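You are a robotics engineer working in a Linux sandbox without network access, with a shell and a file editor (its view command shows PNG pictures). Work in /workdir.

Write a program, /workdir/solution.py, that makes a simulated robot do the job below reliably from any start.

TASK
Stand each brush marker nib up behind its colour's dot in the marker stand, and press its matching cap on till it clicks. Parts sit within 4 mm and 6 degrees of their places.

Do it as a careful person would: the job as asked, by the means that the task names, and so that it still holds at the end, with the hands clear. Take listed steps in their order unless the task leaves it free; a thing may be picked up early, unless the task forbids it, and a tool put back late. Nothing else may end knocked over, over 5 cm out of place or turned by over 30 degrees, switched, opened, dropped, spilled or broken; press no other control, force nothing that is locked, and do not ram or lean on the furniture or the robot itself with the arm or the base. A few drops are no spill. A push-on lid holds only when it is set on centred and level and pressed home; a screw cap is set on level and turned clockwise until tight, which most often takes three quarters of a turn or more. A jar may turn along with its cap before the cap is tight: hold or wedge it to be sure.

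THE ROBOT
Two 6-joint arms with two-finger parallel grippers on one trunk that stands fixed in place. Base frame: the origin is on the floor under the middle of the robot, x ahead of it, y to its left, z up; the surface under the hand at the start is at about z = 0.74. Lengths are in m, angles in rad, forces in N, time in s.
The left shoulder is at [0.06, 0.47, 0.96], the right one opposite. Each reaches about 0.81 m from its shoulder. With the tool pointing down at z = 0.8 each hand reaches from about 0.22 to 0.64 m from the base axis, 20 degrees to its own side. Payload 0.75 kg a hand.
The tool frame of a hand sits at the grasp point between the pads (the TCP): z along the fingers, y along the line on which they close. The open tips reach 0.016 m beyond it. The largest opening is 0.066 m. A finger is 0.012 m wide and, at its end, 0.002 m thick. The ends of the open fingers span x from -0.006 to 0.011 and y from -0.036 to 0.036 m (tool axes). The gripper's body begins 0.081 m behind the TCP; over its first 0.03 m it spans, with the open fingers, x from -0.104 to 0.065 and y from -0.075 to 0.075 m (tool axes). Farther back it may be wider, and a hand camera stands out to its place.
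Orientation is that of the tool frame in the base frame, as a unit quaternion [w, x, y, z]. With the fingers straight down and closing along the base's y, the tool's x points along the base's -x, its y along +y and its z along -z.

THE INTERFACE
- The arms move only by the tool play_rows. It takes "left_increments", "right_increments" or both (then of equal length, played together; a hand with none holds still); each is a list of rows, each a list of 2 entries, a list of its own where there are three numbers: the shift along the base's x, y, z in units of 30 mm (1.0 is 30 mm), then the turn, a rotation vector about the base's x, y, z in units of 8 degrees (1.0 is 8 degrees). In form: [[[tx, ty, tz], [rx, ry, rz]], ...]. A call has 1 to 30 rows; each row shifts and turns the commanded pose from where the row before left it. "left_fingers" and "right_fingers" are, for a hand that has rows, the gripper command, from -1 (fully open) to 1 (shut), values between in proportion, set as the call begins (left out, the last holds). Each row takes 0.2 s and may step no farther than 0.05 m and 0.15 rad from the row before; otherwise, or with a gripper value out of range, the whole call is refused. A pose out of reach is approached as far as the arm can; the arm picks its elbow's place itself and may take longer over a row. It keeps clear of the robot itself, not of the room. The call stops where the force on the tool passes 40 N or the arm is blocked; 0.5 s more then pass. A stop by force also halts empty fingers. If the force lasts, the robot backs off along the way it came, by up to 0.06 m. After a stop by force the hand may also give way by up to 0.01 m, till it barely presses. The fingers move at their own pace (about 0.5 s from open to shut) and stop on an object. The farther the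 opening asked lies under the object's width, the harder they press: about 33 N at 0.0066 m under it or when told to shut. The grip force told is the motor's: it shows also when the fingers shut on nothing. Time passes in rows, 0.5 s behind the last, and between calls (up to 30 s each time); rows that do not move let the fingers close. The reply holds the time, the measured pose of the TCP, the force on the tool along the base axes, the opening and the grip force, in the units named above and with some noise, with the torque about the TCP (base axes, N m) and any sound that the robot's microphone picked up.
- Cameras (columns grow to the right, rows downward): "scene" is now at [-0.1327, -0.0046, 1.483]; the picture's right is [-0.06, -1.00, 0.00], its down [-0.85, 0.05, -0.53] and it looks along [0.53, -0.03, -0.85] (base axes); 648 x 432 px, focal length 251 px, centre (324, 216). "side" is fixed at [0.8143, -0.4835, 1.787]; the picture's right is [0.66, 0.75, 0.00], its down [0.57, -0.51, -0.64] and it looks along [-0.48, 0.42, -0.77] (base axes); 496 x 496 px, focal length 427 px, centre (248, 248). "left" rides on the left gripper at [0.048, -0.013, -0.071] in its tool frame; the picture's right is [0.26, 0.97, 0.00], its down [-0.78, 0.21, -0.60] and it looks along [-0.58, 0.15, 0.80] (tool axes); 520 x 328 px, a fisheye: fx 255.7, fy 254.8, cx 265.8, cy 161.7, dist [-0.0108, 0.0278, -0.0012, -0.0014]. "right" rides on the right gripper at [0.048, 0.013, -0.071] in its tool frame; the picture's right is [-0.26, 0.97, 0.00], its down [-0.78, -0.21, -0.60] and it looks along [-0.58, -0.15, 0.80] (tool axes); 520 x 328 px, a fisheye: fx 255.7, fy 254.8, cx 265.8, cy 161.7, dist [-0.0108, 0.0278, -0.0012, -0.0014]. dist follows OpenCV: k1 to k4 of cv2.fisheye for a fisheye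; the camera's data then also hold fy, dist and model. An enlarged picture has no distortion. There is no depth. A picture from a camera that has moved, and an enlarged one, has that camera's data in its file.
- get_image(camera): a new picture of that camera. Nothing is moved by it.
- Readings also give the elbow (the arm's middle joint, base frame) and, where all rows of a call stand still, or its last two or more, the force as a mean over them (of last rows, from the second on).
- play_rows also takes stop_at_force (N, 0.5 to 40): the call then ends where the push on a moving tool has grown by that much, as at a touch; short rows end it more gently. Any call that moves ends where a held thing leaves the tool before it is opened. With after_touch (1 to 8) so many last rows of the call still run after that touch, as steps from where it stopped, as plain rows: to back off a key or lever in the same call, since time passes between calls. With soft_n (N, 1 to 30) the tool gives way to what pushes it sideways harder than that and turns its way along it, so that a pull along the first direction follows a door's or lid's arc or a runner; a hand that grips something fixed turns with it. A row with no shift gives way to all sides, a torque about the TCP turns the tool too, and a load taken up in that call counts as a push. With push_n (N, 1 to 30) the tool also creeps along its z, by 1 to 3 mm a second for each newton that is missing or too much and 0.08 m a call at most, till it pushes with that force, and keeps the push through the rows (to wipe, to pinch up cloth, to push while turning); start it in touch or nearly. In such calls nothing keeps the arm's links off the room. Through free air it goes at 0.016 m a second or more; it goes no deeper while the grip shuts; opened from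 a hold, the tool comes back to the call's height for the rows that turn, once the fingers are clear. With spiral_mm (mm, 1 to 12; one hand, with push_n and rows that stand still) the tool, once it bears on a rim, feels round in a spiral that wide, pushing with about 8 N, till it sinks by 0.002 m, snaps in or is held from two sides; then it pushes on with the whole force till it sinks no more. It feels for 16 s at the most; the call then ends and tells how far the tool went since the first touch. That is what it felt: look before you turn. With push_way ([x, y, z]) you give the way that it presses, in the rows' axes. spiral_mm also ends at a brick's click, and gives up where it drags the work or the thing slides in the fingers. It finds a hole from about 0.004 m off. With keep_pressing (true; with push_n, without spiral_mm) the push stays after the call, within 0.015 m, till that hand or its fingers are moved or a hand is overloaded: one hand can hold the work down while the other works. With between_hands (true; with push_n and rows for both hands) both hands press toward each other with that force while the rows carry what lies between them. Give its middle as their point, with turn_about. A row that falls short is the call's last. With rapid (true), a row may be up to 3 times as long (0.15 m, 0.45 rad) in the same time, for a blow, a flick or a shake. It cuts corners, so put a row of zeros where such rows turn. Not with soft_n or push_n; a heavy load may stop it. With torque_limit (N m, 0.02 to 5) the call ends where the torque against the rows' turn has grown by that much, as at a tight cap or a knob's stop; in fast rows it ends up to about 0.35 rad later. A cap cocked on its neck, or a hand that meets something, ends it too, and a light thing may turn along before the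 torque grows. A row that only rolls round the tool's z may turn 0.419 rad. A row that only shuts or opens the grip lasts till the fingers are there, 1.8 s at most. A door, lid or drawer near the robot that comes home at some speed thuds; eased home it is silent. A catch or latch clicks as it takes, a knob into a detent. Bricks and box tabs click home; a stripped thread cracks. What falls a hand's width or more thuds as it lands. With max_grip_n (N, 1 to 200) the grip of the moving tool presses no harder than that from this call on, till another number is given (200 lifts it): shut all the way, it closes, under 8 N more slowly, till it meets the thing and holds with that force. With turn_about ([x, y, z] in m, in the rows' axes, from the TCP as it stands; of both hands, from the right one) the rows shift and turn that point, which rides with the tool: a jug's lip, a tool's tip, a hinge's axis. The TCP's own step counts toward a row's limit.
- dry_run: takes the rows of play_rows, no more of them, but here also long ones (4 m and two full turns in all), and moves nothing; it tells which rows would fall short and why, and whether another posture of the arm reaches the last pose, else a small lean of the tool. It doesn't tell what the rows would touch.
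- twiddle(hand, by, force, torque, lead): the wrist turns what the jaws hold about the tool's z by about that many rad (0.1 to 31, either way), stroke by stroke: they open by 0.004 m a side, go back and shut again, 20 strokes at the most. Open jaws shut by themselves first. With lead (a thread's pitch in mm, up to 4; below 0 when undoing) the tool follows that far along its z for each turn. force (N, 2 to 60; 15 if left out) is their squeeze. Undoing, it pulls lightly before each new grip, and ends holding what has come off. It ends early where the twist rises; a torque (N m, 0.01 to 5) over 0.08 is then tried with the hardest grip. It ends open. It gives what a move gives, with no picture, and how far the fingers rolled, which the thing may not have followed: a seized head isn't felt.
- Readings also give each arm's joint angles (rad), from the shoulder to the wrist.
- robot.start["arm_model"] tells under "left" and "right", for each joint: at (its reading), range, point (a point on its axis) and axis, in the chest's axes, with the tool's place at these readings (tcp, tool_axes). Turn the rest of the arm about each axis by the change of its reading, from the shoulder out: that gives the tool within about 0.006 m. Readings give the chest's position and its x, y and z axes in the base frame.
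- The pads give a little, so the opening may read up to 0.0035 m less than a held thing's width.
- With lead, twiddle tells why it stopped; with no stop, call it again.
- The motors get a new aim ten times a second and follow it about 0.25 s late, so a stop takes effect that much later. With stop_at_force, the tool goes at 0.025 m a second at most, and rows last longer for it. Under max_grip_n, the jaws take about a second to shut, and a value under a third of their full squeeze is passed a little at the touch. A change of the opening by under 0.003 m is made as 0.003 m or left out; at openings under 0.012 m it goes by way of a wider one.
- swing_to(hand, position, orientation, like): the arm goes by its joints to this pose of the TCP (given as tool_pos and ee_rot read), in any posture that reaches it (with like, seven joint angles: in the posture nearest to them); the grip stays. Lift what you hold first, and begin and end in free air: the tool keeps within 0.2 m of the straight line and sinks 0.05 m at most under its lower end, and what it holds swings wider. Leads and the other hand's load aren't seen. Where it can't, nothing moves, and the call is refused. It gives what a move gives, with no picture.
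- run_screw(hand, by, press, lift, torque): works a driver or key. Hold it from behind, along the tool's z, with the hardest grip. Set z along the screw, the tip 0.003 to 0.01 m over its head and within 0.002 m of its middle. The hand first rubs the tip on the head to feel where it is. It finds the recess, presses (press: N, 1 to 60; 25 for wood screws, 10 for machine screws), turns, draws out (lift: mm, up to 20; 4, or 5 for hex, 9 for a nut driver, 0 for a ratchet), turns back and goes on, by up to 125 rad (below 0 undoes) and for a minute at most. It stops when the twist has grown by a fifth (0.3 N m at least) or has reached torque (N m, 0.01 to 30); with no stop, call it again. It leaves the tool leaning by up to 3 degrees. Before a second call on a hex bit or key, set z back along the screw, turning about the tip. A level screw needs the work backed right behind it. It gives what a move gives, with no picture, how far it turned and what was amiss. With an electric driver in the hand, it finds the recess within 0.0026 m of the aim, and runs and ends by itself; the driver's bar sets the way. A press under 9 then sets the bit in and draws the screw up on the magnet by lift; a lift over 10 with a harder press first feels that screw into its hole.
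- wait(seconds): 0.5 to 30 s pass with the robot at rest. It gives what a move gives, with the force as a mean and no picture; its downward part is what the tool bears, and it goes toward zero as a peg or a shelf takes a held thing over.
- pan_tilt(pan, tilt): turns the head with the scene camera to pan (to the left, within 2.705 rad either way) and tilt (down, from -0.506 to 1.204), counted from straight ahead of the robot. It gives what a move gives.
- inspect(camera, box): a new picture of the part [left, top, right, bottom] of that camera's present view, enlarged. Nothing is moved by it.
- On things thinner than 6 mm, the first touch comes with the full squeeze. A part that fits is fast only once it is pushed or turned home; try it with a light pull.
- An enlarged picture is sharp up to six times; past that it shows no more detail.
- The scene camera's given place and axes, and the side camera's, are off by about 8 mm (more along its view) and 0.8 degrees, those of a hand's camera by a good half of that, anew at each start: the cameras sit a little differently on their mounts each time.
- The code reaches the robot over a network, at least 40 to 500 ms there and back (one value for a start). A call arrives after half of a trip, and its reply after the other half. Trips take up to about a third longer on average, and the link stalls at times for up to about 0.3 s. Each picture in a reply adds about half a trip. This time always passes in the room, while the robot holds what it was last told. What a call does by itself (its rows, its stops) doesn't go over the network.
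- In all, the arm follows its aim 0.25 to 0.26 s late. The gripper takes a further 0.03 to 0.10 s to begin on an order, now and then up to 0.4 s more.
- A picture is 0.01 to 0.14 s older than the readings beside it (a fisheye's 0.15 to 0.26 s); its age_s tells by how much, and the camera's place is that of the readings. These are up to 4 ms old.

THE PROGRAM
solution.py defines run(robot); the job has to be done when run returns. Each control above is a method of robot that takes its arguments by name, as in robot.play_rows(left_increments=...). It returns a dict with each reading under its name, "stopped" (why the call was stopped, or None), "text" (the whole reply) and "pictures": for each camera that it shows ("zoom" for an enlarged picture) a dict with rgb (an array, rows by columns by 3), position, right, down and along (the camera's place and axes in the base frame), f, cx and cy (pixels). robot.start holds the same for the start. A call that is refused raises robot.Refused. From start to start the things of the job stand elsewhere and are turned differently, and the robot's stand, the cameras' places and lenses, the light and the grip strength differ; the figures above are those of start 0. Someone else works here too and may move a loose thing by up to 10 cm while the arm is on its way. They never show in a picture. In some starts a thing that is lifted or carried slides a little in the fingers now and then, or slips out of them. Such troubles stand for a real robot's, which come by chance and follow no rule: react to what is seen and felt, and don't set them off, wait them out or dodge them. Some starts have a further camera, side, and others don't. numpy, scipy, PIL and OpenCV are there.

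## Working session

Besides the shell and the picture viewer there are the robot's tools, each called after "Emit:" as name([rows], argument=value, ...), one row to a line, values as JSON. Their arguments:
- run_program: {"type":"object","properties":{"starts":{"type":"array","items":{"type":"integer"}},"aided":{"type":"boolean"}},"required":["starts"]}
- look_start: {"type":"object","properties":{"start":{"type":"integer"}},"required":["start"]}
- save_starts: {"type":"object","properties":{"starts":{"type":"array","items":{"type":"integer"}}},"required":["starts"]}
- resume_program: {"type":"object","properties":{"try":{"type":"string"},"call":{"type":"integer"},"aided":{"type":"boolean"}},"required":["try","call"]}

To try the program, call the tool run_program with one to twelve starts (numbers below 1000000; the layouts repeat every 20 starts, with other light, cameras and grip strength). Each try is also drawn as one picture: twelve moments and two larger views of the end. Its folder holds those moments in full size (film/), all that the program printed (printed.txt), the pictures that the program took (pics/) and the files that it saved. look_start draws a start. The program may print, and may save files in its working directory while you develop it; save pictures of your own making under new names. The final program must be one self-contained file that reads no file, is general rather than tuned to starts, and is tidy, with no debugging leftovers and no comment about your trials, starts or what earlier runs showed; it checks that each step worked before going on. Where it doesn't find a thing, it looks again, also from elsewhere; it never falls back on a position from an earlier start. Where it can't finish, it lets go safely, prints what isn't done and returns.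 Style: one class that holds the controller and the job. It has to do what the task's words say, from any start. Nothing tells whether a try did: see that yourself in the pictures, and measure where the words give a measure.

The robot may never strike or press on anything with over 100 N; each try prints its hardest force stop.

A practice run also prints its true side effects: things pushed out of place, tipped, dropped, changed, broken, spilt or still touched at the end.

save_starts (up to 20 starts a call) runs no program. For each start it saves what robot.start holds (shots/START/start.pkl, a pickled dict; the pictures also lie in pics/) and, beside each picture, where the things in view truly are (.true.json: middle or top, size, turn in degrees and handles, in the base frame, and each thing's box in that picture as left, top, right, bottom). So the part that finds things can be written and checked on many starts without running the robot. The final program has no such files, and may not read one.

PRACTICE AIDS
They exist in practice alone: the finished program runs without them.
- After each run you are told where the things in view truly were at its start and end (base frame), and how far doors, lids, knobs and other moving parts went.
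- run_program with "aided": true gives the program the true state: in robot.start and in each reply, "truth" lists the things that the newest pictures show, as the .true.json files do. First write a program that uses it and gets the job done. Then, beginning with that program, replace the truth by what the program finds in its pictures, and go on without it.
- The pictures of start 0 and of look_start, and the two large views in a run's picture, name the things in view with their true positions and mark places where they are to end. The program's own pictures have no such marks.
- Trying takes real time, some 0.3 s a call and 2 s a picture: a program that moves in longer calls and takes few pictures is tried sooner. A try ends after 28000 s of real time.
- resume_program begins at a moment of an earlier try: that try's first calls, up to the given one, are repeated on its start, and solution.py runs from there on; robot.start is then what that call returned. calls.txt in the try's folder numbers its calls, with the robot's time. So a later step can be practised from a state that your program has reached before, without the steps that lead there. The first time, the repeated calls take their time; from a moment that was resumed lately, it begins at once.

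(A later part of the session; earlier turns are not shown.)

```bash
cd /workdir && ls dev dev/p runs && wc -l dev/p/*.py && cat dev/mk.sh dev/dbg.py dev/x5.py dev/sum.sh dev/ed.py
```

```text
dev:
base0.py
dbg.py
ed.py
lib.py
mk.sh
mont.py
p
sum.sh
u.py
v0.py
x1.py
x2.py
x3.py
x4.py
x5.py
x6.py

dev/p:
10_geom.py
15_body.py
20_vision.py
25_mat.py
27_cal.py
30_things.py
40_ctrl.py
50_find.py
60_plan.py
70_act.py

runs:
002_start0
003_start0
003_start4
004_start0
004_start4
005_start4
006_start0
006_start1
006_start16
006_start2
006_start5
006_start7
007_start0
008_start22
008_start37
008_start9
009_start22
009_start9
010_start0
011_start0
012_start0
013_start19
013_start2
013_start5
013_start9
014_start19
014_start5
  123 dev/p/10_geom.py
   71 dev/p/15_body.py
  196 dev/p/20_vision.py
   21 dev/p/25_mat.py
   33 dev/p/27_cal.py
  199 dev/p/30_things.py
  273 dev/p/40_ctrl.py
  187 dev/p/50_find.py
   92 dev/p/60_plan.py
  214 dev/p/70_act.py
 1409 total
#!/bin/bash
cd /workdir; cat dev/p/*.py "$@" > solution.py; python3 -m py_compile solution.py && wc -l solution.py


import pickle,time,os,traceback
from PIL import Image
np.set_printoptions(precision=1,suppress=True,linewidth=220)
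MAXFAIL=7
LOG=open('log.txt','w')
def say(*a): __builtins__['print'](*a,file=LOG,flush=True) if isinstance(__builtins__,dict) else __builtins__.print(*a,file=LOG,flush=True)
def print(*a): say('PRINT',*a)
def pack(v): return v and Record(jpg=cv2.imencode('.jpg',np.uint8(v.rgb.round().clip(0,255)),[1,96,cv2.IMWRITE_JPEG_SAMPLING_FACTOR,cv2.IMWRITE_JPEG_SAMPLING_FACTOR_444])[1],frame=v.frame,slack=v.slack,focal=v.focal,centre=v.centre)
class Spy:
    def __init__(s,r): s.r=r; s.start=r.start; s.Refused=r.Refused; s.n=0; s.truth={}
    def __getattr__(s,k):
        def f(**a):
            s.n+=1; o=getattr(s.r,k)(**a); s.truth.update({t['name']:t for t in o.get('truth') or []}); return o
        return f
class Dbg(Job):
    n=0
    def __init__(s,r): super().__init__(Spy(r))
    def t(s): return '%.0f/%d'%(s.reading['time'],s.robot.n)
    def true(s,name):
        tr=s.robot.truth; t=tr.get(name.replace(' marker',' brush marker').replace(' cap',' marker cap'))
        if 'marker stand' in tr and not hasattr(s,'off'): s.off=origin(s.stand)-tr['marker stand']['centre']-[0,0,.022]
        return t and hasattr(s,'off') and Record(c=t['centre']+s.off,tilt=t['tilt'],z=np.array(t['foot_top_z'])+s.off[2])
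    def calibrate(s):
        m=super().calibrate(); s.true('x'); say(s.t(),'CAL',m,'stand',origin(s.stand)*1e3,'yaw %.0f'%np.degrees(np.arctan2(s.stand[1,0],s.stand[0,0]))); return m
    def measure(s,thing,priors,views):
        f=super().measure(thing,priors,views); prior=priors[0]; s.n+=1; tr=s.true(thing.name); os.makedirs('m',exist_ok=True)
        who=traceback.extract_stack(limit=2)[0].name
        pickle.dump(Record(name=thing.name,who=who,colour=thing.colour,state=thing.state,priors=priors,fit=f,true=tr,views=[pack(s.without_doubles(v,thing)) for v in views if v]),open('m/%03d.pkl'%s.n,'wb'))
        say(s.t(),' m%d'%s.n,who,thing.name,*(['d',twist_of(inv(prior.pivot)@f.frame@inv(prior.frame)@prior.pivot)[:3]*1e3 if who!='check_hold' else (origin(f.frame)-origin(prior.frame))*1e3,'turn %.1f'%np.degrees(norm(np.cross(axis_of(f.frame),axis_of(prior.frame))))] if len(priors)<3 else []),'tilt %.1f'%np.degrees(np.arccos(min(1,f.frame[2,2]))),'like',np.int32(f.likeness*100),'sh',np.int32(f.shares*100),*(['err',min([placed(g,thing.shape.length/2*Z)-tr.c for g in (f.frame,end_for_end(thing.shape,f.frame))],key=norm)*1e3,tr.tilt] if tr else []))
        return f
    def right_way_round(s,thing,view):
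        e=super().right_way_round(thing,view); say('    evidence %.1f'%e); return e
    def snap(s,tag):
        os.makedirs('s',exist_ok=True); pickle.dump({k:v for k,v in vars(s).items() if k not in('robot',)}|{'reading':{k:v for k,v in s.reading.items() if k!='pictures'},'cameras':{k:Record(**{**vars(c),'picture':{**c.picture,'rgb':np.zeros(c.picture['rgb'].shape[:2]+(0,))}}) for k,c in s.cameras.items()}},open('s/%04d_%s.pkl'%(s.robot.n,tag),'wb'))
    def advance(s,thing):
        say(s.t(),'ADV',thing.name,thing.state); super().advance(thing); say(s.t(),'  ->',thing.name,thing.state)
    def plan(s,thing):
        s.snap('plan'); t=time.process_time(); p=super().plan(thing)
        say(s.t(),'PLAN',thing.name,p.hand,'lean %.0f cam %s s %.0f cost %.1f'%(np.degrees(p.grip[0]),'below' if p.grip[1] else 'above',p.grip[2]*1e3,p.cost),'at',middle_of(thing)*100,'' if p.spot is None else 'via %s up %.0f'%(origin(p.spot)*100,p.spot[2,2]),'cpu %.1f'%(time.process_time()-t)); return p
    def locate_stand(s):
        d=super().locate_stand()
        if d>.0015: say(s.t(),' stand moved %.1f'%(d*1e3))
        return d
    def settle(s,hand,*a,**k):
        t=s.reading['time']; m=super().settle(hand,*a,**k); say(s.t(),' settle',m*1e3,'%.0fs'%(s.reading['time']-t)); return m
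    def travel(s,hand,goal,*a,**k):
        super().travel(hand,goal,*a,**k); d=steps_between(forward(hand,goal),forward(hand,s.joints(hand)))
        if norm(d[:3])>.014 or norm(d[3:])>.06: say(s.t(),' TRAVEL off',hand,d*1e3)
    def play(s,hand,aims,gap=None,**o):
        try: super().play(hand,aims,gap,**o)
        finally:
            r=s.reading; extra={k:v for k,v in r.items() if not k.startswith(('left','right','chest','head')) and k not in('time','text','truth','pictures','stops so far') and not k.startswith('stopped in') and v}
            if extra: say(s.t(),'  !',extra)
            w=[f.name for f in traceback.extract_stack(limit=5)]; load=s.arms[hand].load
            for tag in ('lower','press','lift'):
                if tag in w: s.st(hand,'  '+tag+(' %s'%((placed(s.tool(hand),origin(load.hold))-origin(s.seat(load)))*1e3) if load and tag!='lift' else ' %s'%(origin(s.tool(hand))*1e3)),load and load.name or '')
    def st(s,hand,tag,name):
        r=s.reading; tr=s.true(name); say(s.t(),tag,'F',r[hand+'_force'],'gap',r[hand+'_finger_gap'],r[hand+'_finger_force'],*(['true',tr.c*1e3,tr.tilt,'in hand',placed(inv(s.tool(hand)),tr.c)*1e3] if tr else []))
    def attempt(s,name,step):
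        def f():
            try: step()
            except Exception as e: say(s.t(),'FAIL',name,e,[x.name for x in traceback.extract_tb(e.__traceback__)][2:]); s.snap('fail'); s.fails=getattr(s,'fails',0)+1; assert s.fails<MAXFAIL; raise
        return super().attempt(name,f)
def run(robot):
    j=Dbg(robot); t=time.time()
    try: j.work()
    except Exception: say(traceback.format_exc())
    say(j.t(),'END',[(t.name,t.state) for t in j.things if t.state!='home'],'real %.0f cpu %.0f'%(time.time()-t,time.process_time()))
#!/bin/bash
for d in /workdir/runs/$1*; do echo "== $d  snaps $(grep -c snap $d/log.txt) staged $(grep -c ' via ' $d/log.txt)"; grep -E "FAIL|END|TRAVEL|  ! |CAL|Error|cost ([4-9]|[1-9][0-9])\.|moved ([4-9]|[1-9][0-9]+)\." $d/log.txt | grep -v "{'heard': 'snap'}" | sed "s/'advance', 'advance', //; s/ (the readings are from after the stop)//" | cut -c1-${2:-190}; done
import glob
def sub(a,b,files=None):
    hits=[f for f in (files or sorted(glob.glob('/workdir/dev/p/*.py'))) if a in open(f).read()]
    assert len(hits)==1 and open(hits[0]).read().count(a)==1,(a,hits)
    s=open(hits[0]).read(); open(hits[0],'w').write(s.replace(a,b))
def cut(a,z,b):
    """replace from a up to (not including) z"""
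    hits=[f for f in sorted(glob.glob('/workdir/dev/p/*.py')) if a in open(f).read()]
    assert len(hits)==1,(a,hits)
    s=open(hits[0]).read(); assert s.count(a)==1; i=s.index(a); k=s.index(z,i+1) if z else len(s); open(hits[0],'w').write(s[:i]+b+s[k:])
```

```bash
cd /workdir && cat dev/p/40_ctrl.py
```

```text
# ---------------------------------------------------------------- the robot at work

class Job:
    """The controller of both arms and their cameras, and the job done with them."""

    def __init__(self, robot):
        self.robot = robot
        self.reading = robot.start
        self.random = np.random.default_rng(0)
        self.cameras = {name: Record(picture=robot.start['pictures'][name], fix=np.eye(4))
                        for name in ('scene', *SIDE)}
        self.arms = {}
        for hand in SIDE:
            tool = forward(hand, self.joints(hand))
            self.arms[hand] = Record(
                aim=forward(hand, lifted(hand, self.joints(hand))), glides=0, gap=WIDEST, load=None,
                base=np.eye(4), offsets=np.zeros(6), mount=inv(tool) @ camera_frame(self.cameras[hand].picture))
        self.stand = self.mat = self.mat_size = None
        self.clicked = False
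        self.markers, self.caps = [
            [Record(name='%s %s' % (name, shape.name), colour=colour, shape=shape, frame=None, state='loose')
             for colour, name in enumerate(COLOURS)] for shape in (MARKER, CAP)]
        self.things = self.markers + self.caps

    # ------------------------------------------------------------ where the arms are

    def joints(self, hand):
        q = np.delete(self.reading[hand + '_joint angles'], 2)
        return q * np.where([1, 0, 0, 1, 0, 1], -SIDE[hand], 1)

    def tool(self, hand, q=None):
        arm = self.arms[hand]
        return arm.base @ forward(hand, (self.joints(hand) if q is None else q) + arm.offsets)

    def posture(self, hand, tool):
        arm = self.arms[hand]
        return inverse(hand, inv(arm.base) @ tool) - arm.offsets

    def balls(self, hand, q, gap, load=None):
        """Middles and radii of balls that fill an arm and what it holds."""
        arm = self.arms[hand]
        elbow, _, tool = links(hand, q + arm.offsets)
        balls = gripper_balls(gap)
        if load is not None:
            balls = np.concatenate([balls, load_balls(load)])
        forearm = np.outer(np.arange(6) * 0.05, Z)
        middles = np.concatenate([placed(arm.base @ tool, balls[:, :3]), placed(arm.base @ elbow, forearm)], -2)
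        return middles, np.r_[balls[:, 3], np.full(6, 0.042)]

    # ------------------------------------------------------------ free room

    @property
    def floor(self):
        return self.stand[2, 3] - STAND[2]

    def level(self, point):
        """The height of what lies under a point: the stand's top, the mat or the table."""
        local = placed(inv(self.stand), point)
        on_stand = (abs(local[..., :2]) < STAND[:2]).all(-1) & (local[..., 2] > 0)
        off_mat = (abs(placed(inv(self.mat), point)[..., :2]) > self.mat_size).any(-1)
        return self.floor + np.where(on_stand, STAND[2], -MAT_THICKNESS * off_mat)

    def room(self, points, ignore=()):
        """Distance from points to the furniture, the stand and the things, but not to the mat."""
        over_mat = placed(inv(self.mat), points)
        card = np.maximum(0.87 * (self.mat_size[0] - over_mat[..., 0]) + 0.5 * over_mat[..., 2],
                          np.maximum(abs(over_mat[..., 1]) - 0.26, over_mat[..., 2] - 0.28))
        distances = [card, box_distance(placed(inv(self.stand), points), -STAND[2] * Z, STAND),
                     box_distance(points, np.array([-0.11, 0, 0.6]), np.array([0.3, 0.6, 0.235]))]
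        distances += [rod_distance(points, shoulder(hand) - Z, shoulder(hand)) - 0.08 for hand in SIDE]
        distances += [rod_distance(points, *core(thing)) - thing.shape.radius for thing in self.things
                      if thing.frame is not None and thing.state != 'held' and thing.name not in ignore]
        return np.min(distances, 0)

    def clearance(self, hand, q, gap=None, load=None, ignore=(), alone=False):
        """The least room round an arm in each of these postures."""
        middles, radii = self.balls(hand, q, self.arms[hand].gap if gap is None else gap, load)
        fine = radii < 0.0085                     # fingertips and what they hold may touch the mat
        room = np.minimum(self.room(middles, ignore), middles[..., 2] - self.floor + 0.009 * fine) - 0.003 * ~fine
        if not alone:
            other = OTHER[hand]
            elbow, wrist, tool = links(other, self.joints(other))
            for start, end, radius in ((origin(elbow), origin(wrist), 0.07),
                                       (placed(tool, -0.06 * Z), placed(tool, -0.13 * Z), 0.14)):
                room = np.minimum(room, rod_distance(middles, start, end) - radius)
        return (room - radii).min(-1)

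    def route(self, hand, goal, margin):
        """Postures that lead to the goal with room to spare: a lazily checked road map."""
        start, load = self.joints(hand), self.arms[hand].load
        ends = self.tool(hand, np.array([start, goal]))
        tight = self.clearance(hand, np.array([start, goal]), load=load) - 0.002
        between = start + np.outer(np.r_[[0] * 4, [1] * 4, self.random.uniform(-0.2, 1.2, 90).clip(0, 1)], goal - start)
        shifts = np.concatenate([np.outer([0.03, 0.06, 0.1, 0.15] * 2, Z),
                                 self.random.uniform([-0.14, -0.12, 0], [0.05, 0.12, 0.2], (90, 3))])
        stops = self.posture(hand, pose(shifts) @ self.tool(hand, between))
        raised = between[8:40] - np.outer(self.random.uniform(0.1, 0.7, 32), np.eye(6)[1])
        stops = np.concatenate([stops, raised])
        nodes = np.concatenate([[start, goal], stops[joint_room(stops) > 0]])
        places = origin(self.tool(hand, nodes))
        cost = 0.03 + norm(places[:, None] - places, axis=-1) + 0.08 * norm(nodes[:, None] - nodes, axis=-1)
        free = set()
        for _ in range(600):
            before = dijkstra(cost, indices=1, return_predecessors=True)[1]
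            if before[0] < 0:
                break
            path = [0]
            while path[-1] != 1:
                path.append(before[path[-1]])
            for a, b in set(zip(path, path[1:])) - free:
                q = subdivided(hand, nodes[[a, b]], 0.008, 0.06)
                away = norm(origin(self.tool(hand, q))[:, None] - origin(ends), axis=-1)
                if (self.clearance(hand, q, load=load) < np.minimum(margin, (tight + 0.1 * away).min(1))).any():
                    cost[a, b] = cost[b, a] = np.inf
                    break
                free.add((a, b))
            else:
                return nodes[path]
        raise RuntimeError('no free way for the %s arm' % hand)

    # ------------------------------------------------------------ moving

    def play(self, hand, aims, gap=None, **options):
        """Send joint aims, one a row; a stop is raised as an error."""
        arm = self.arms[hand]
        if gap is not None:
            options[hand + '_fingers'] = 1 - 2 * gap / WIDEST
        for first in range(0, len(aims), 30):
            poses = np.concatenate([[arm.aim], forward(hand, aims[first:first + 30])])
            rows = steps_between(poses[:-1], poses[1:]).reshape(-1, 2, 3) / [[0.03], [np.radians(8)]]
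            self.reading = self.robot.play_rows(**{hand + '_increments': rows.tolist()}, **options)
            arm.aim, arm.gap = poses[-1], self.reading[hand + '_finger_gap']
            self.clicked |= any(sound in str(self.reading.get('heard')) for sound in ('snap', 'click'))
            if self.reading['stopped']:
                arm.aim = forward(hand, self.joints(hand))
                raise RuntimeError(self.reading['stopped'])

    def follow(self, hand, aims, shift, turn, rest=1, **options):
        path = subdivided(hand, np.concatenate([[inverse(hand, self.arms[hand].aim)], aims]), shift, turn)
        self.play(hand, np.concatenate([path] + [path[-1:]] * rest), **options)

    def correct_aim(self, hand, direction, gain):
        """Bring the believed aim nearer to what the joints tell of it, after they moved this way (-1, 0, 1)."""
        arm = self.arms[hand]
        aim = inverse(hand, arm.aim)
        slack = aim - lifted(hand, self.joints(hand))
        lag = np.where(direction, JOINT_LAG * direction, slack.clip(-JOINT_LAG, JOINT_LAG))
        arm.aim = forward(hand, aim - gain * (slack - lag))

    def check_arrival(self, hand, goal):
        if norm(origin(self.tool(hand)) - origin(goal)) > 0.025:
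            self.correct_aim(hand, 0, 1)
            raise RuntimeError('the %s arm fell short' % hand)

    def travel(self, hand, goal, margin=0.02, **options):
        """A long move through free air; it ends within some millimetres of the goal."""
        corners = self.route(hand, goal, margin)
        self.follow(hand, lifted(hand, corners[1:]), 0.035, 0.125, 2, **options)
        self.check_arrival(hand, self.tool(hand, goal))
        self.correct_aim(hand, np.trunc((goal - corners[-2]) / 0.04).clip(-1, 1), 0.5)
        self.arms[hand].glides = 0

    def straight_way(self, hand, goal):
        """Postures along the straight line to a pose, or None if the arm can't keep to it."""
        tool = self.tool(hand)
        way = np.outer(np.linspace(0, 1, 5), steps_between(tool, goal))
        q = self.posture(hand, pose(origin(tool) + way[:, :3]) @ turned(way[:, 3:]) @ pose(axes=tool[:3, :3]))
        if joint_room(q[1:]).min() > -0.06 and abs(q - q[0]).max() < 1.2:
            return q if norm(way[-1, :3]) > 0.012 else q[-1:]

    def glide(self, hand, goal, speed=0.05, free=True):
        """A short straight move, with each joint aimed beyond its goal by as much as it lags."""
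        arm, start, q = self.arms[hand], self.joints(hand), self.straight_way(hand, goal)
        if q is None:
            raise RuntimeError('out of the %s arm\'s reach' % hand)
        lead = JOINT_LAG * ((q[-1] - start) / 0.0018).clip(-1, 1) ** 3
        self.follow(hand, lifted(hand, q) + lead, 0.2 * speed, 0.06)
        if free:
            self.check_arrival(hand, goal)
            arm.glides += 1
            self.correct_aim(hand, np.trunc((self.joints(hand) - start) / 0.0015).clip(-1, 1), max(1 / (arm.glides + 0.5), 0.3))

    def settle(self, hand, goal, point, tolerance, free=True):
        """Glide until a point that rides with the tool is where the goal has it; gives the miss."""
        for attempt in range(8 if free else 3):
            self.glide(hand, goal, 0.04 if free else 0.018, free)
            miss = placed(self.tool(hand), point) - placed(goal, point)
            if norm(miss / tolerance) < 1 + 0.1 * attempt:
                break
        return miss

    def set_gap(self, hand, gap, rows=3, **options):
        self.play(hand, np.tile(inverse(hand, self.arms[hand].aim), (rows, 1)), gap, **options)

    # ------------------------------------------------------------ looking

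    def eye(self, name, picture=None):
        """The true pose of a camera."""
        camera = self.cameras[name]
        if name == 'scene':
            return camera_frame(camera.picture) @ camera.fix
        mount = self.arms[name].mount
        return self.tool(name, picture and inverse(name, camera_frame(picture) @ inv(mount))) @ mount @ camera.fix

    def pixels(self, name, points):
        picture, local = self.cameras[name].picture, placed(inv(self.eye(name)), points)
        angle = np.arctan2(norm(local[..., :2], axis=-1, keepdims=True), local[..., 2:])
        spread = np.tan(np.minimum(angle, 1.4)) if name == 'scene' else angle
        return unit(local[..., :2]) * spread * picture['f'] + [picture['cx'], picture['cy']]

    def look(self, name, points, margin=0.0):
        """An enlarged view of what lies within the margin of these points; None if that is out of sight."""
        camera = self.cameras[name]
        size = np.array(camera.picture['rgb'].shape[1::-1])
        pixels = self.pixels(name, np.reshape(points, (-1, 1, 3)) + margin * np.r_[np.eye(3), -np.eye(3)])
        low, high = pixels.min((0, 1)).clip(0, size), pixels.max((0, 1)).clip(0, size)
        if (high - low).min() < 4:
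            return None
        grow = np.maximum(size / 6 - (high - low), 0) / 2
        box = np.r_[(low - grow).clip(0, size), (high + grow).clip(0, size)]
        picture = self.robot.inspect(camera=name, box=box.tolist())['pictures']['zoom']
        return make_view(picture, self.eye(name, picture), 0.0008 if name == 'scene' else 0.0015)

    def vantages(self, hand, target, distances, elevations, count=1500):
        """Postures, drawn at random, from which the hand's camera sees the target past the fingers."""
        distance, elevation = self.random.uniform(*distances, count), self.random.uniform(*elevations, count)
        back = placed(spin(Z, self.random.uniform(-np.pi, np.pi, count)) @ spin(Y, -elevation), X)
        eyes = pointing(target + back * distance[:, None], -back, self.random.normal(size=(count, 3)))
        sight = pointing(origin(self.arms[hand].mount), np.array([-0.3, 0.08 * SIDE[hand], 0.95]), X)
        q = self.posture(hand, eyes @ inv(sight))
        return q[joint_room(q) > 0.12]

    def stand_corners(self):
        return placed(self.stand, STAND * [[-1, -1, 0], [-1, 1, 0], [1, -1, 0], [1, 1, 0]])

    def sight_stand(self, name, shift, turn):
        """The stand as a camera sees it, if that camera's pose is off by about so much."""
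        view = self.look(name, self.stand_corners(), 0.01 + shift)
        dots = view and spot_stand(view, self.stand[2, 3])
        fit = dots and fit_stand(view, guess(self.stand, view.frame, shift, turn), dots)
        return fit and Record(view=view, seen=inv(view.frame) @ fit.frame, covariance=fit.covariance)

    # ------------------------------------------------------------ getting ready

    def rest_posture(self, hand):
        return inverse(hand, pointing([0.33, 0.54 * SIDE[hand], 1.0], np.array([0.12, -0.52 * SIDE[hand], -0.85]), -Z))

    def survey(self):
        for hand in SIDE:
            self.follow(hand, [self.rest_posture(hand)], 0.035, 0.125)
        view = self.look('scene', np.column_stack(grid([0.2, 0.8], [-0.35, 0.35], [0.79])))
        self.stand = spot_stand(view, 0.745 + STAND[2]).frame
        self.mat, self.mat_size = find_mat(self.look('scene', origin(self.stand) + np.column_stack(grid([-0.3, 0.3], [-0.6, 0.6], [-0.04]))), self.stand)

    def calibrate(self):
        """Find the errors of the joints and the cameras' mounts from views of the stand."""
        shots = {hand: [] for hand in SIDE}
        for hand in SIDE:
            q = self.vantages(hand, origin(self.stand), (0.17, 0.45), (0.55, 1.4), 5000)
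            q = q[(abs(q[:, 3]) < 1.7) & (self.clearance(hand, q) > 0.05) & (origin(self.tool(hand, q))[:, 2] < 1.1)]
            for goal in [*tour(self.joints(hand), spread_out(q, 12)), self.rest_posture(hand)]:
                self.travel(hand, goal, 0.04)
                shot = self.sight_stand(hand, 0.02, 0.08)
                if shot:
                    shot.q = self.joints(hand)
                    shots[hand].append(shot)
        self.stand, errors, misfit = adjust(shots, {hand: arm.mount for hand, arm in self.arms.items()}, self.stand)
        for hand, arm in self.arms.items():
            arm.base, arm.offsets, self.cameras[hand].fix = errors[hand]
        shot = self.sight_stand('scene', 0.012, 0.02)
        self.cameras['scene'].fix = inv(camera_frame(self.cameras['scene'].picture)) @ self.stand @ inv(shot.seen)
        return misfit
```

```bash
cd /workdir && cat dev/p/50_find.py dev/p/60_plan.py
```

```text
    # ------------------------------------------------------------ finding things

    def without_doubles(self, view, thing):
        """The view with all else of the thing's colour blanked, and what stands in front of the thing."""
        parts = [placed(self.stand, DOTS[thing.colour] + lathe(16, (0, 0.01)))]
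        for other in self.things:
            if other is thing or other.frame is None:
                continue
            if other.colour == thing.colour:
                shown = other.shape.parts[:1] if thing.state in ('perched', 'home') else other.shape.parts
                parts += [placed(other.frame, part) for part in shown]
            elif other.state == 'home' and thing.frame is not None and (
                    (middle_of(other) - middle_of(thing))[:2] @ (origin(view.frame) - middle_of(thing))[:2] > 0):
                parts.append(placed(other.frame, other.shape.parts[0]))
        return blanked(view, parts)

    def measure(self, thing, priors, views):
        """The best fit of the thing to the views, starting from each of the guesses."""
        views = [self.without_doubles(view, thing) for view in views if view]
        if not views:
            raise RuntimeError('it is out of sight')
        return max((fit_thing(thing.shape, thing.colour, prior, views, self.random, thing.state == 'held')
                    for prior in priors), key=merit)

    def locate_stand(self):
        """Follow the stand, with all that is in it, if it has been moved; gives how far it went."""
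        for name in ('scene', *SIDE):
            for margin in (0.02, 0.15):
                view = self.look(name, self.stand_corners(), margin)
                dots = view and spot_stand(view, self.stand[2, 3])
                fit = dots and fit_stand(view, guess(dots.frame, dots.frame, (0.01, 0.01, 1e-5), (1e-5, 1e-5, 0.1)), dots)
                if fit:
                    move = fit.frame @ inv(self.stand)
                    distance = norm(placed(move, self.stand_corners()) - self.stand_corners(), axis=1).max()
                    if name == 'scene' or distance > 0.008:
                        self.stand = fit.frame
                        for thing in self.things:
                            if thing.state in ('perched', 'home'):
                                thing.frame = move @ thing.frame
                    return distance
        raise RuntimeError('the stand is not to be seen')

    def views_at_stand(self, points):
        """Views of these points, each lined up with the stand where enough of that shows."""
        around = np.concatenate([points, [points[0] * [1, 1, 0] + self.stand[2, 3] * Z]])
        views = [view for view in (self.look(name, around, 0.05) for name in self.cameras) if view]
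        for view in views:
            fit = fit_stand(view, guess(self.stand, view.frame, 0.0015, 0.003))
            if fit:
                view.frame, view.slack = self.stand @ inv(fit.frame) @ view.frame, 0.0005
        return views

    def table_views(self):
        length, width = self.mat_size + 0.1
        return [self.look('scene', placed(self.mat, np.column_stack(grid([-length, length], [-0.08 * side, width * side], [0]))))
                for side in (1, -1)]

    def spot(self, thing, views):
        """The resting pose of the thing that best fits any patch of its colour, or None."""
        fits = []
        for view in filter(None, views):
            view = self.without_doubles(view, thing)
            places, areas = patches(view, thing.colour, self.floor + 0.01)
            raised = patches(view, thing.colour, self.stand[2, 3] + 0.01)[0]
            places = np.where(self.level(raised)[:, None] > self.floor, raised, places)
            likely = (areas > 6e-5) & (areas < 4e-3) & (self.room(places, [t.name for t in self.things]) > -0.02)
            likely &= (abs(placed(inv(self.mat), places)[:, :2]) < self.mat_size + 0.12).all(1)
            for place in places[likely][np.argsort(-areas[likely])][:3]:
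                fits += [fit_thing(thing.shape, thing.colour, prior, [view], self.random)
                         for prior in resting_guesses(thing.shape, place - 0.01 * Z)]
        best = max([fit for fit in fits if fit.likeness[0] > 0.4], key=merit, default=None)
        return best and best.frame

    def take_stock(self):
        """Bring the places of the stand and of all loose things up to date."""
        self.locate_stand()
        views = self.table_views()
        for thing in self.things:
            if thing.state == 'loose' and (thing.frame is None or likeness(
                    thing.shape, thing.colour, views, middle_of(thing))(thing.frame[None]).max() < 0.6):
                thing.frame = self.spot(thing, views)

    def hunt(self, thing):
        """Look round the stand and over the mat with the hands' cameras for a thing that the head can't see."""
        targets = np.concatenate([
            placed(self.stand, np.column_stack(grid([-0.12, 0.12], [0.07, -0.07], [-STAND[2]]))),
            placed(self.mat, np.column_stack(grid([-0.15, 0.12], [-0.35, -0.12, 0.12, 0.35], [0])))])
        for target in targets:
            hand = 'left' if target[1] > 0 else 'right'
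            q = self.vantages(hand, target, (0.22, 0.35), (0.7, 1.5))
            q = q[self.clearance(hand, q) > 0.04]
            if len(q):
                self.travel(hand, q[np.argmin(self.tool(hand, q)[:, 2, 2])])
                thing.frame = self.spot(thing, [self.look(hand, target, 0.2)])
                self.park(hand)
            if thing.frame is not None:
                return
        raise RuntimeError('it is nowhere to be seen')

    def close_views(self, thing):
        """Views of a thing from the nearer hand, each from a new side; of a cap, they show an end."""
        hand = 'left' if middle_of(thing)[1] > 0 else 'right'
        used = [unit(origin(self.eye('scene')) - middle_of(thing))]
        for _ in range(4):
            middle = middle_of(thing)
            q = self.vantages(hand, middle, (0.14, 0.28), (0.55, 1.3), 4000)
            q = q[self.clearance(hand, q) > 0.03]
            if not len(q):
                return
            sights = placed(self.tool(hand, q), origin(self.arms[hand].mount)) - middle
            distance, sights = norm(sights, axis=1), unit(sights)
            facing = sights @ axis_of(thing.frame) * (thing.shape is CAP)
            ends = middle + np.outer(np.sign(facing), axis_of(thing.frame)) * CAP.length / 2
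            hidden = self.room(ends + np.multiply.outer(np.arange(1, 12) * 0.008, sights), [thing.name]).min(0) < 0.007
            best = np.argmin(0.06 * norm(q - self.joints(hand), axis=1) + distance - 2 * abs(facing).clip(0, 0.75)
                             + 2 * hidden + 0.5 * (sights @ np.transpose(used)).max(1).clip(0.5))
            self.travel(hand, q[best])
            used.append(sights[best])
            yield from filter(None, [self.look(hand, [middle, middle + 0.06 * used[0]], 0.015 + 0.6 * thing.shape.length)])

    def right_way_round(self, thing, view):
        """How strongly a view bears out that the thing's upper end is the one taken for it; 1 is enough."""
        fit = self.measure(thing, [across_sight(view, thing)], [view])
        if thing.shape is MARKER:
            view = self.without_doubles(view, thing)
            return 10 * (nib_seen(view, thing.colour, fit.frame) - nib_seen(view, thing.colour, end_for_end(MARKER, fit.frame)))
        sight = origin(view.frame) - middle_of(thing)
        facing = unit(sight) @ axis_of(thing.frame)
        if fit.shares[0] < 0.4 or abs(facing) < 0.45 or norm(sight) > 0.4:
            return 0
        return 12 * facing * (0.3 - unevenness(view, fit.frame, CAP.length * (facing > 0)))

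    def examine(self, thing):
        """Find out just how a loose thing rests, and which end is which."""
        shape, sight = thing.shape, unit(origin(self.eye('scene')) - middle_of(thing))
        grounds = [middle_of(thing) - 0.01 * Z + sight * (self.floor + 0.01 + height - middle_of(thing)[2]) / sight[2]
                   for height in (0, 0.022, 0.044)]
        views = [self.look('scene', grounds[0], 0.09)]
        fit = flat = self.measure(thing, resting_guesses(shape, grounds[0]), views)
        if merit(flat) > 1:
            thing.frame = flat.frame
        behind = np.linspace(*core(thing), 8) + np.multiply.outer(np.arange(8) * 0.01, sight)[:, None]
        plain = merit(flat) > 1.2 and self.room(behind, [thing.name]).min() > 0.012
        evidence = self.right_way_round(thing, views[0]) * plain
        for view in self.close_views(thing) if abs(evidence) < 1 else ():
            views.append(view)
            fit = self.measure(thing, [prior for ground in grounds[:1 if plain else 3]
                                       for prior in resting_guesses(shape, ground, True)], views)
            level = min(apart(shape, flat.frame, frame) for frame in (fit.frame, end_for_end(shape, fit.frame))) < 0.005
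            thing.frame = flat.frame if level else fit.frame
            evidence = sum(self.right_way_round(thing, view) for view in views)
            if abs(evidence) >= 1 and (fit.shares > 0.4).sum() > 1:
                break
        if (fit.shares > 0.3).sum() < min(len(views), 2):
            thing.frame = None
            raise RuntimeError('it is no longer where it was')
        if evidence < 0:
            thing.frame = end_for_end(shape, thing.frame)

    def check_seat(self, thing, state):
        """Give the thing this state if it is seen upright at its seat; else it counts as loose."""
        seat = self.seat(thing)
        thing.frame, thing.state = seat, state
        play = 0.0007 if thing.shape is MARKER else 0.002
        fit = self.measure(thing, [guess(seat, seat @ slide(Z, 0.015), (play, play, 0.003), (0.03, 0.03, 1e-4), 0.4)],
                           self.views_at_stand(core(thing)))
        if (fit.shares > 0.25).sum() > 1 and norm(origin(fit.frame) - origin(seat)) < 0.004 and fit.frame[2, 2] > np.cos(0.1):
            thing.frame = fit.frame
        else:
            thing.frame, thing.state = None, 'loose'
        return thing.state == state

    def check_hold(self, hand):
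        """Measure how the load sits in the fingers; gives how far that is from what was believed."""
        load, tool = self.arms[hand].load, self.tool(hand)
        load.frame = tool @ load.hold
        views = self.views_at_stand(core(load))
        pivot = pointing(placed(tool, 0.01 * Z), axis_of(load.frame), tool[:3, 1])
        firm, slid = [self.measure(load, [guess(load.frame, pivot, (0.0015, 0.003, slip), (turn, 0.02, 1e-4), 0.4)], views)
                      for slip, turn in ((0.002, 0.03), (0.008, 0.2))]
        fit = slid if merit(slid) > 1.08 * merit(firm) else firm
        if (fit.shares > 0.15).sum() < 2 and fit.shares.max() < 0.3:
            raise RuntimeError('it is not to be seen in the fingers')
        change = apart(load.shape, load.frame, fit.frame)
        load.frame, load.hold = fit.frame, inv(tool) @ fit.frame
        return change

    # ------------------------------------------------------------ planning

    def seat(self, thing):
        """Where the thing belongs."""
        if thing.shape is MARKER:
            return self.stand @ pose(HOLES[thing.colour] - HOLE_DEPTH * Z)
        return pose(placed(self.markers[thing.colour].frame, MARKER.body * Z))

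    def strain(self, hand, tools, ignore, gap=GAP):
        """How awkward it is to work at these tool poses, coming and going from behind or from above."""
        q = self.posture(hand, np.array([tools, tools @ slide(Z, -0.035), slide(Z, 0.035) @ tools]))
        slack = np.minimum(joint_room(q).min(0), 0.9 - abs(q - q[0]).max((0, -1)))
        room = np.full(slack.shape, -1.0)
        for part in np.array_split(np.flatnonzero(slack > 0), 1 + (slack > 0).sum() // 300):
            room[part] = self.clearance(hand, q[:, part], gap, ignore=ignore, alone=True).min(0)
        return np.where(room > -0.006, 3 * np.exp(-room.clip(-0.01) / 0.005) + 2 * np.exp(-slack.clip(0) / 0.08), np.inf)

    def ways_to_grip(self, hand, thing, frames, ignore, level):
        """For each pose of the thing and each grip, the least cost and the tool's pose for it."""
        upright = abs(frames[:, 2, 2, None, None]) > 0.7
        sides = np.radians(np.where(upright, np.arange(0, 360, 10), np.r_[-24:25:8, [180] * 29]))
        tools, bite = gripping(frames[:, None, None], thing.shape.grips[:, None], sides, level)
        cost, usable = np.full(bite.shape, np.inf), (bite > 0.001) & (tools[..., 2, 2] < 0.1)
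        cost[usable] = self.strain(hand, tools[usable], ignore) + 8 * np.exp(-bite[usable] / 0.0012)
        return cost.min(-1), np.take_along_axis(tools, cost.argmin(-1)[..., None, None, None], 2)[:, :, 0]

    def ways_to_seat(self, hand, thing):
        """For each grip, the cost of bringing the thing home with it."""
        grips, own = thing.shape.grips, [thing.name, self.markers[thing.colour].name]
        cost = self.ways_to_grip(hand, thing, slide(Z, thing.shape.drop) @ self.seat(thing)[None], own, self.floor)[0]
        return cost + np.where(grips[:, 0] < 0, np.inf, 30 * (grips[0, 2] - grips[:, 2]))

    def choose_order(self):
        """The card's order: four markers, their caps, then the rest. Where room is short, the far ones go first."""
        reach = [min(norm(origin(self.seat(marker)) - shoulder(hand)) for hand in SIDE) for marker in self.markers]
        orders = [sorted(self.things, key=key) for key in (
            lambda thing: (thing.colour // 4, thing.shape is CAP),
            lambda thing: (thing.colour // 4, thing.shape is CAP, -reach[thing.colour]),
            lambda thing: (thing.colour // 4, -reach[thing.colour]))]
        worst = np.full(len(orders), 1.5)
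        for i, order in enumerate(orders):
            for thing in order:
                thing.frame = self.seat(thing)
                worst[i] = max(worst[i], min(self.ways_to_seat(hand, thing).min() for hand in SIDE))
            for thing in order:
                thing.frame = None
        return orders[worst.argmin()]

    def free_spots(self, thing):
        """Poses in which the thing could be put down on the mat, well clear of all else."""
        count = 1500
        places = placed(self.mat, self.random.uniform(-1, 1, (count, 3)) * np.r_[self.mat_size, 0])
        places[:, 2] = self.floor
        frames = lying(thing.shape, places + thing.shape.rest * Z, self.random.uniform(-np.pi, np.pi, count))
        if thing.shape is CAP:
            frames[::2] = pose(places[::2])
        spine = placed(frames, np.outer(np.linspace(0, thing.shape.length, 8), Z))
        free = (abs(placed(inv(self.mat), spine)[..., :2]) < self.mat_size - 0.02).all((1, 2))
        sight = unit(origin(self.eye('scene')) - spine)
        for distance, need in ((0, 0.028), (0.03, 0.012), (0.06, 0.012), (0.1, 0.01), (0.14, 0.01)):
            free &= self.room(spine + distance * sight, [thing.name]).min(1) > need
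        return frames[free][:110]

    def plan(self, thing):
        """The hand and the grip for a thing, and where to put it down if one grip can't bring it home."""
        grips, own = thing.shape.grips, [thing.name]
        take = {hand: self.ways_to_grip(hand, thing, thing.frame[None], own, self.level(middle_of(thing))) for hand in SIDE}
        give = {hand: self.ways_to_seat(hand, thing) for hand in SIDE}
        costs, spots = np.array([take[hand][0] + give[hand] for hand in SIDE]), [None]
        if costs.min() > min(take[hand][0].min() for hand in SIDE) + 3:
            frames = self.free_spots(thing)
            there = {hand: self.ways_to_grip(hand, thing, frames, own, self.floor)[0] for hand in SIDE}
            onward = np.min([there[hand] + give[hand] for hand in SIDE], (0, 2))
            staged = np.array([take[hand][0] + there[hand] + onward[:, None] + 1.5 for hand in SIDE])
            costs, spots = np.concatenate([costs, staged], 1), [None, *frames]
        if not np.isfinite(costs.min()):
            raise RuntimeError('neither hand can get at it')
        which, spot, grip = np.unravel_index(costs.argmin(), costs.shape)
        hand = list(SIDE)[which]
        return Record(hand=hand, grip=grips[grip], tool=take[hand][1][0, grip], spot=spots[spot], cost=costs.min())

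    def best_turn(self, hand, frames):
        """Of these poses for the load, turned any way about its axis, the one that suits the arm best."""
        load = self.arms[hand].load
        frames = (frames[:, None] @ spin(Z, np.radians(np.arange(0, 360, 4)))).reshape(-1, 4, 4)
        too_low = np.maximum(self.floor + 0.001 - placed(frames @ inv(load.hold), TIPS)[..., 2].min(-1), 0)
        frames = slide(Z, too_low) @ frames
        cost = self.strain(hand, frames @ inv(load.hold), [load.name, self.markers[load.colour].name]) + 300 * too_low
        if not np.isfinite(cost).any():
            raise RuntimeError('it sits badly in the fingers')
        return frames[cost.argmin()]
```

```bash
cd /workdir && cat dev/p/70_act.py
```

```text
    # ------------------------------------------------------------ handling things

    def park(self, hand):
        if abs(self.joints(hand) - self.rest_posture(hand)).max() > 0.08:
            self.travel(hand, self.rest_posture(hand), 0.03)
        if self.arms[hand].gap < WIDEST - 0.01:
            self.set_gap(hand, WIDEST)

    def grips_something(self, hand):
        return 0.008 < self.arms[hand].gap < 0.018

    def pick(self, hand, thing, tool):
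        arm = self.arms[hand]
        self.park(OTHER[hand])
        self.travel(hand, self.posture(hand, tool @ slide(Z, -0.035)), gap=GAP)
        self.glide(hand, tool @ slide(Z, -0.025))
        view = self.look(hand, core(thing), 0.02)
        fit = view and self.measure(thing, [across_sight(view, thing)], [view])
        if not fit or fit.shares[0] < 0.2 or apart(thing.shape, thing.frame, fit.frame) > 0.009:
            thing.frame = None
            raise RuntimeError('it is no longer where it was')
        shift = pose((origin(fit.frame @ inv(thing.frame) @ tool) - origin(tool)) * [1, 1, 0])
        tool, thing.frame = shift @ tool, shift @ thing.frame
        self.settle(hand, tool @ slide(Z, -0.016), TIPS.mean(0), 0.0015)
        self.settle(hand, tool, TIPS.mean(0), (0.002, 0.002, 0.0012), free=False)
        self.set_gap(hand, 0, 6)
        if not self.grips_something(hand):
            raise RuntimeError('the fingers missed it')
        thing.state, thing.hold, arm.load = 'held', inv(self.tool(hand)) @ thing.frame, thing
        self.lift(hand)

    def back_off(self, hand, direction):
        """Glide this way by as much of a few centimetres as the arm can."""
        for distance in (0.036, 0.024, 0.012):
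            goal = slide(direction, distance) @ self.tool(hand)
            if self.straight_way(hand, goal) is not None:
                return self.glide(hand, goal)

    def lift(self, hand):
        self.back_off(hand, Z)
        if not self.grips_something(hand):
            raise RuntimeError('it slipped out')

    def let_go(self, hand):
        """Open the fingers, draw them back and take the arm out of the way."""
        arm = self.arms[hand]
        if arm.load:
            arm.load.frame = self.tool(hand) @ arm.load.hold if self.grips_something(hand) else None
            arm.load.state, arm.load = 'loose', None
        if arm.gap < GAP - 0.003:
            self.set_gap(hand, GAP, 5)
        if self.clearance(hand, self.joints(hand)) < 0.025:
            self.back_off(hand, -axis_of(self.tool(hand)))
        self.park(hand)

    def put_down(self, hand, spots):
        load = self.arms[hand].load
        tool = self.best_turn(hand, spots) @ inv(load.hold)
        self.travel(hand, self.posture(hand, slide(Z, 0.03) @ tool))
        self.settle(hand, slide(Z, 0.008) @ tool, TIPS.mean(0), 0.003)
        self.settle(hand, tool, TIPS.mean(0), (0.004, 0.004, 0.0012), free=False)
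        self.let_go(hand)

    def line_up(self, hand, height):
        """Bring the load upright to this height over its seat; gives the tool's pose at the seat."""
        load, tool, near = self.arms[hand].load, None, False
        own = [load.name, self.markers[load.colour].name]
        for _ in range(8):
            if self.locate_stand() > 0.008 or tool is None:
                raised = slide(Z, load.shape.drop)
                tool, near = inv(raised) @ self.best_turn(hand, raised @ self.seat(load)[None]) @ inv(load.hold), False
                self.travel(hand, self.posture(hand, slide(Z, height + 0.022) @ tool))
                self.glide(hand, slide(Z, height + 0.012) @ tool)
                continue
            change = self.check_hold(hand)
            tool = pointing(origin(self.seat(load)), Z, load.frame[:3, 0]) @ inv(load.hold)
            if near and change < 0.003:
                return tool
            near = change < 0.012 and np.isfinite(self.strain(hand, (raised @ tool)[None], own)[0])
            if near:
                self.settle(hand, slide(Z, height) @ tool, origin(load.hold), (0.0012, 0.0012, 0.002))
            else:
                tool = None
        raise RuntimeError('it could not be lined up')

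    def lower(self, hand, tool, heights):
        """Ease the load down through these heights over its seat; gives the height that it got to."""
        foot = origin(self.arms[hand].load.hold)
        for height in heights:
            self.glide(hand, slide(Z, height) @ tool, 0.012, free=False)
        return (placed(self.tool(hand), foot) - placed(tool, foot))[2]

    def thread(self, hand, entry):
        """With light tries, get the load in past this height over its seat; gives the tool's pose at the seat."""
        for _ in range(3):
            tool = self.line_up(hand, entry + 0.003)
            for _ in range(3):
                if self.lower(hand, tool, (entry - 0.004, entry - 0.011)) < entry - 0.004:
                    return tool
                self.glide(hand, slide(Z, entry + 0.008) @ tool)
                self.settle(hand, slide(Z, entry + 0.003) @ tool, origin(self.arms[hand].load.hold), (0.001, 0.001, 0.002))
            self.lift(hand)
        raise RuntimeError('it does not go in')

    def check_engaged(self, hand):
        """Make sure, before letting go, that the load is in line with its seat and low enough to stay."""
        load = self.arms[hand].load
        self.check_hold(hand)
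        miss = origin(load.frame) - origin(self.seat(load))
        if norm(miss[:2]) > 0.007 or miss[2] > load.shape.drop + 0.01 or load.frame[2, 2] < np.cos(0.25):
            raise RuntimeError('it has missed its seat')

    def press(self, hand, point, height, most):
        """Push a point of the tool straight down, harder and harder, till a click comes or it sinks too far."""
        rest, self.clicked = inverse(hand, self.arms[hand].aim), False
        yielding = jacobian(hand, self.joints(hand), pose(point))[2] / JOINT_STIFFNESS
        for force in range(3, most + 1, 3):
            self.follow(hand, [rest - force * yielding], 0.004, 0.05)
            if self.clicked or placed(self.tool(hand), point)[2] < height - 0.006:
                break
        self.follow(hand, [lifted(hand, self.joints(hand))], 0.008, 0.05)
        return self.clicked

    def stand_marker(self, hand):
        marker = self.arms[hand].load
        self.lower(hand, self.thread(hand, HOLE_DEPTH), [MARKER.drop - 0.002])
        self.check_engaged(hand)
        self.let_go(hand)
        if not self.check_seat(marker, 'home'):
            raise RuntimeError('it does not stand in its hole')

    def put_cap_on(self, hand):
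        cap = self.arms[hand].load
        self.lower(hand, self.thread(hand, MARKER.length - MARKER.body), (0.008, 0.001))
        clicked = self.press(hand, origin(cap.hold), self.seat(cap)[2, 3], 27)
        if not clicked:
            self.check_engaged(hand)
        self.let_go(hand)
        if not self.check_seat(cap, 'home' if clicked else 'perched'):
            raise RuntimeError('it does not sit on its marker')

    def push_cap_home(self, cap):
        """Press on a cap that sits on its marker with the tips of the shut fingers."""
        lean, roll, side = grid(np.radians(np.arange(25, 90, 10)), [0, np.pi], np.radians(np.arange(0, 360, 10)))
        tips = np.outer(0.002 - 0.004 * np.cos(roll), X) + 0.015 * Z
        top = placed(cap.frame, CAP.length * Z)
        tools = pose(top) @ spin(Z, side) @ spin(Y, -np.pi / 2 - lean) @ spin(Z, roll) @ pose(-tips)
        costs = np.array([self.strain(hand, tools, [cap.name, self.markers[cap.colour].name], 0) + np.cos(lean) for hand in SIDE])
        if not np.isfinite(costs.min()):
            raise RuntimeError('neither hand can get at it')
        which, best = np.unravel_index(costs.argmin(), costs.shape)
        hand, tool, tip = list(SIDE)[which], tools[best], tips[best]
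        self.set_gap(hand, 0)
        self.travel(hand, self.posture(hand, slide(Z, 0.03) @ tool))
        self.settle(hand, slide(Z, 0.005) @ tool, tip, (0.0008, 0.0008, 0.0015))
        self.glide(hand, tool, 0.012, free=False)
        clicked = self.press(hand, tip, top[2], 33)
        self.glide(hand, slide(Z, 0.03) @ tool)
        self.park(hand)
        if not self.check_seat(cap, 'home' if clicked else 'perched') or not clicked:
            raise RuntimeError('it did not click')

    # ------------------------------------------------------------ the job

    def advance(self, thing):
        """Bring a thing one step nearer to being home."""
        self.take_stock()
        if thing.state == 'perched':
            return self.push_cap_home(thing)
        if thing.frame is None:
            self.hunt(thing)
        self.examine(thing)
        plan = self.plan(thing)
        self.pick(plan.hand, thing, plan.tool)
        if plan.spot is not None:
            self.put_down(plan.hand, plan.spot[None])
        elif thing.shape is MARKER:
            self.stand_marker(plan.hand)
        else:
            self.put_cap_on(plan.hand)

    def recover(self):
        """After a setback, put down what is still held and take both arms out of the way."""
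        for hand, arm in self.arms.items():
            load = arm.load
            if load:
                self.set_gap(hand, 0)
                if self.grips_something(hand):
                    self.attempt(load.name, lambda: (self.lift(hand), self.put_down(hand, self.free_spots(load))))
            self.let_go(hand)
            if load:
                self.check_seat(load, 'home' if load.shape is MARKER else 'perched')

    def attempt(self, name, step):
        """Whether the step went through; a setback is printed."""
        try:
            step()
            return True
        except (RuntimeError, self.robot.Refused) as setback:
            print('%s: %s' % (name, setback))
            return False

    def work(self):
        self.survey()
        self.calibrate()
        order = self.choose_order()
        for _ in range(3):
            for thing in order:
                for _ in range(6):
                    if thing.state == 'home' or thing.shape is CAP and self.markers[thing.colour].state != 'home':
                        break
                    if not self.attempt(thing.name, lambda: self.advance(thing)):
                        any(self.attempt('the arms', self.recover) for _ in range(3))
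```

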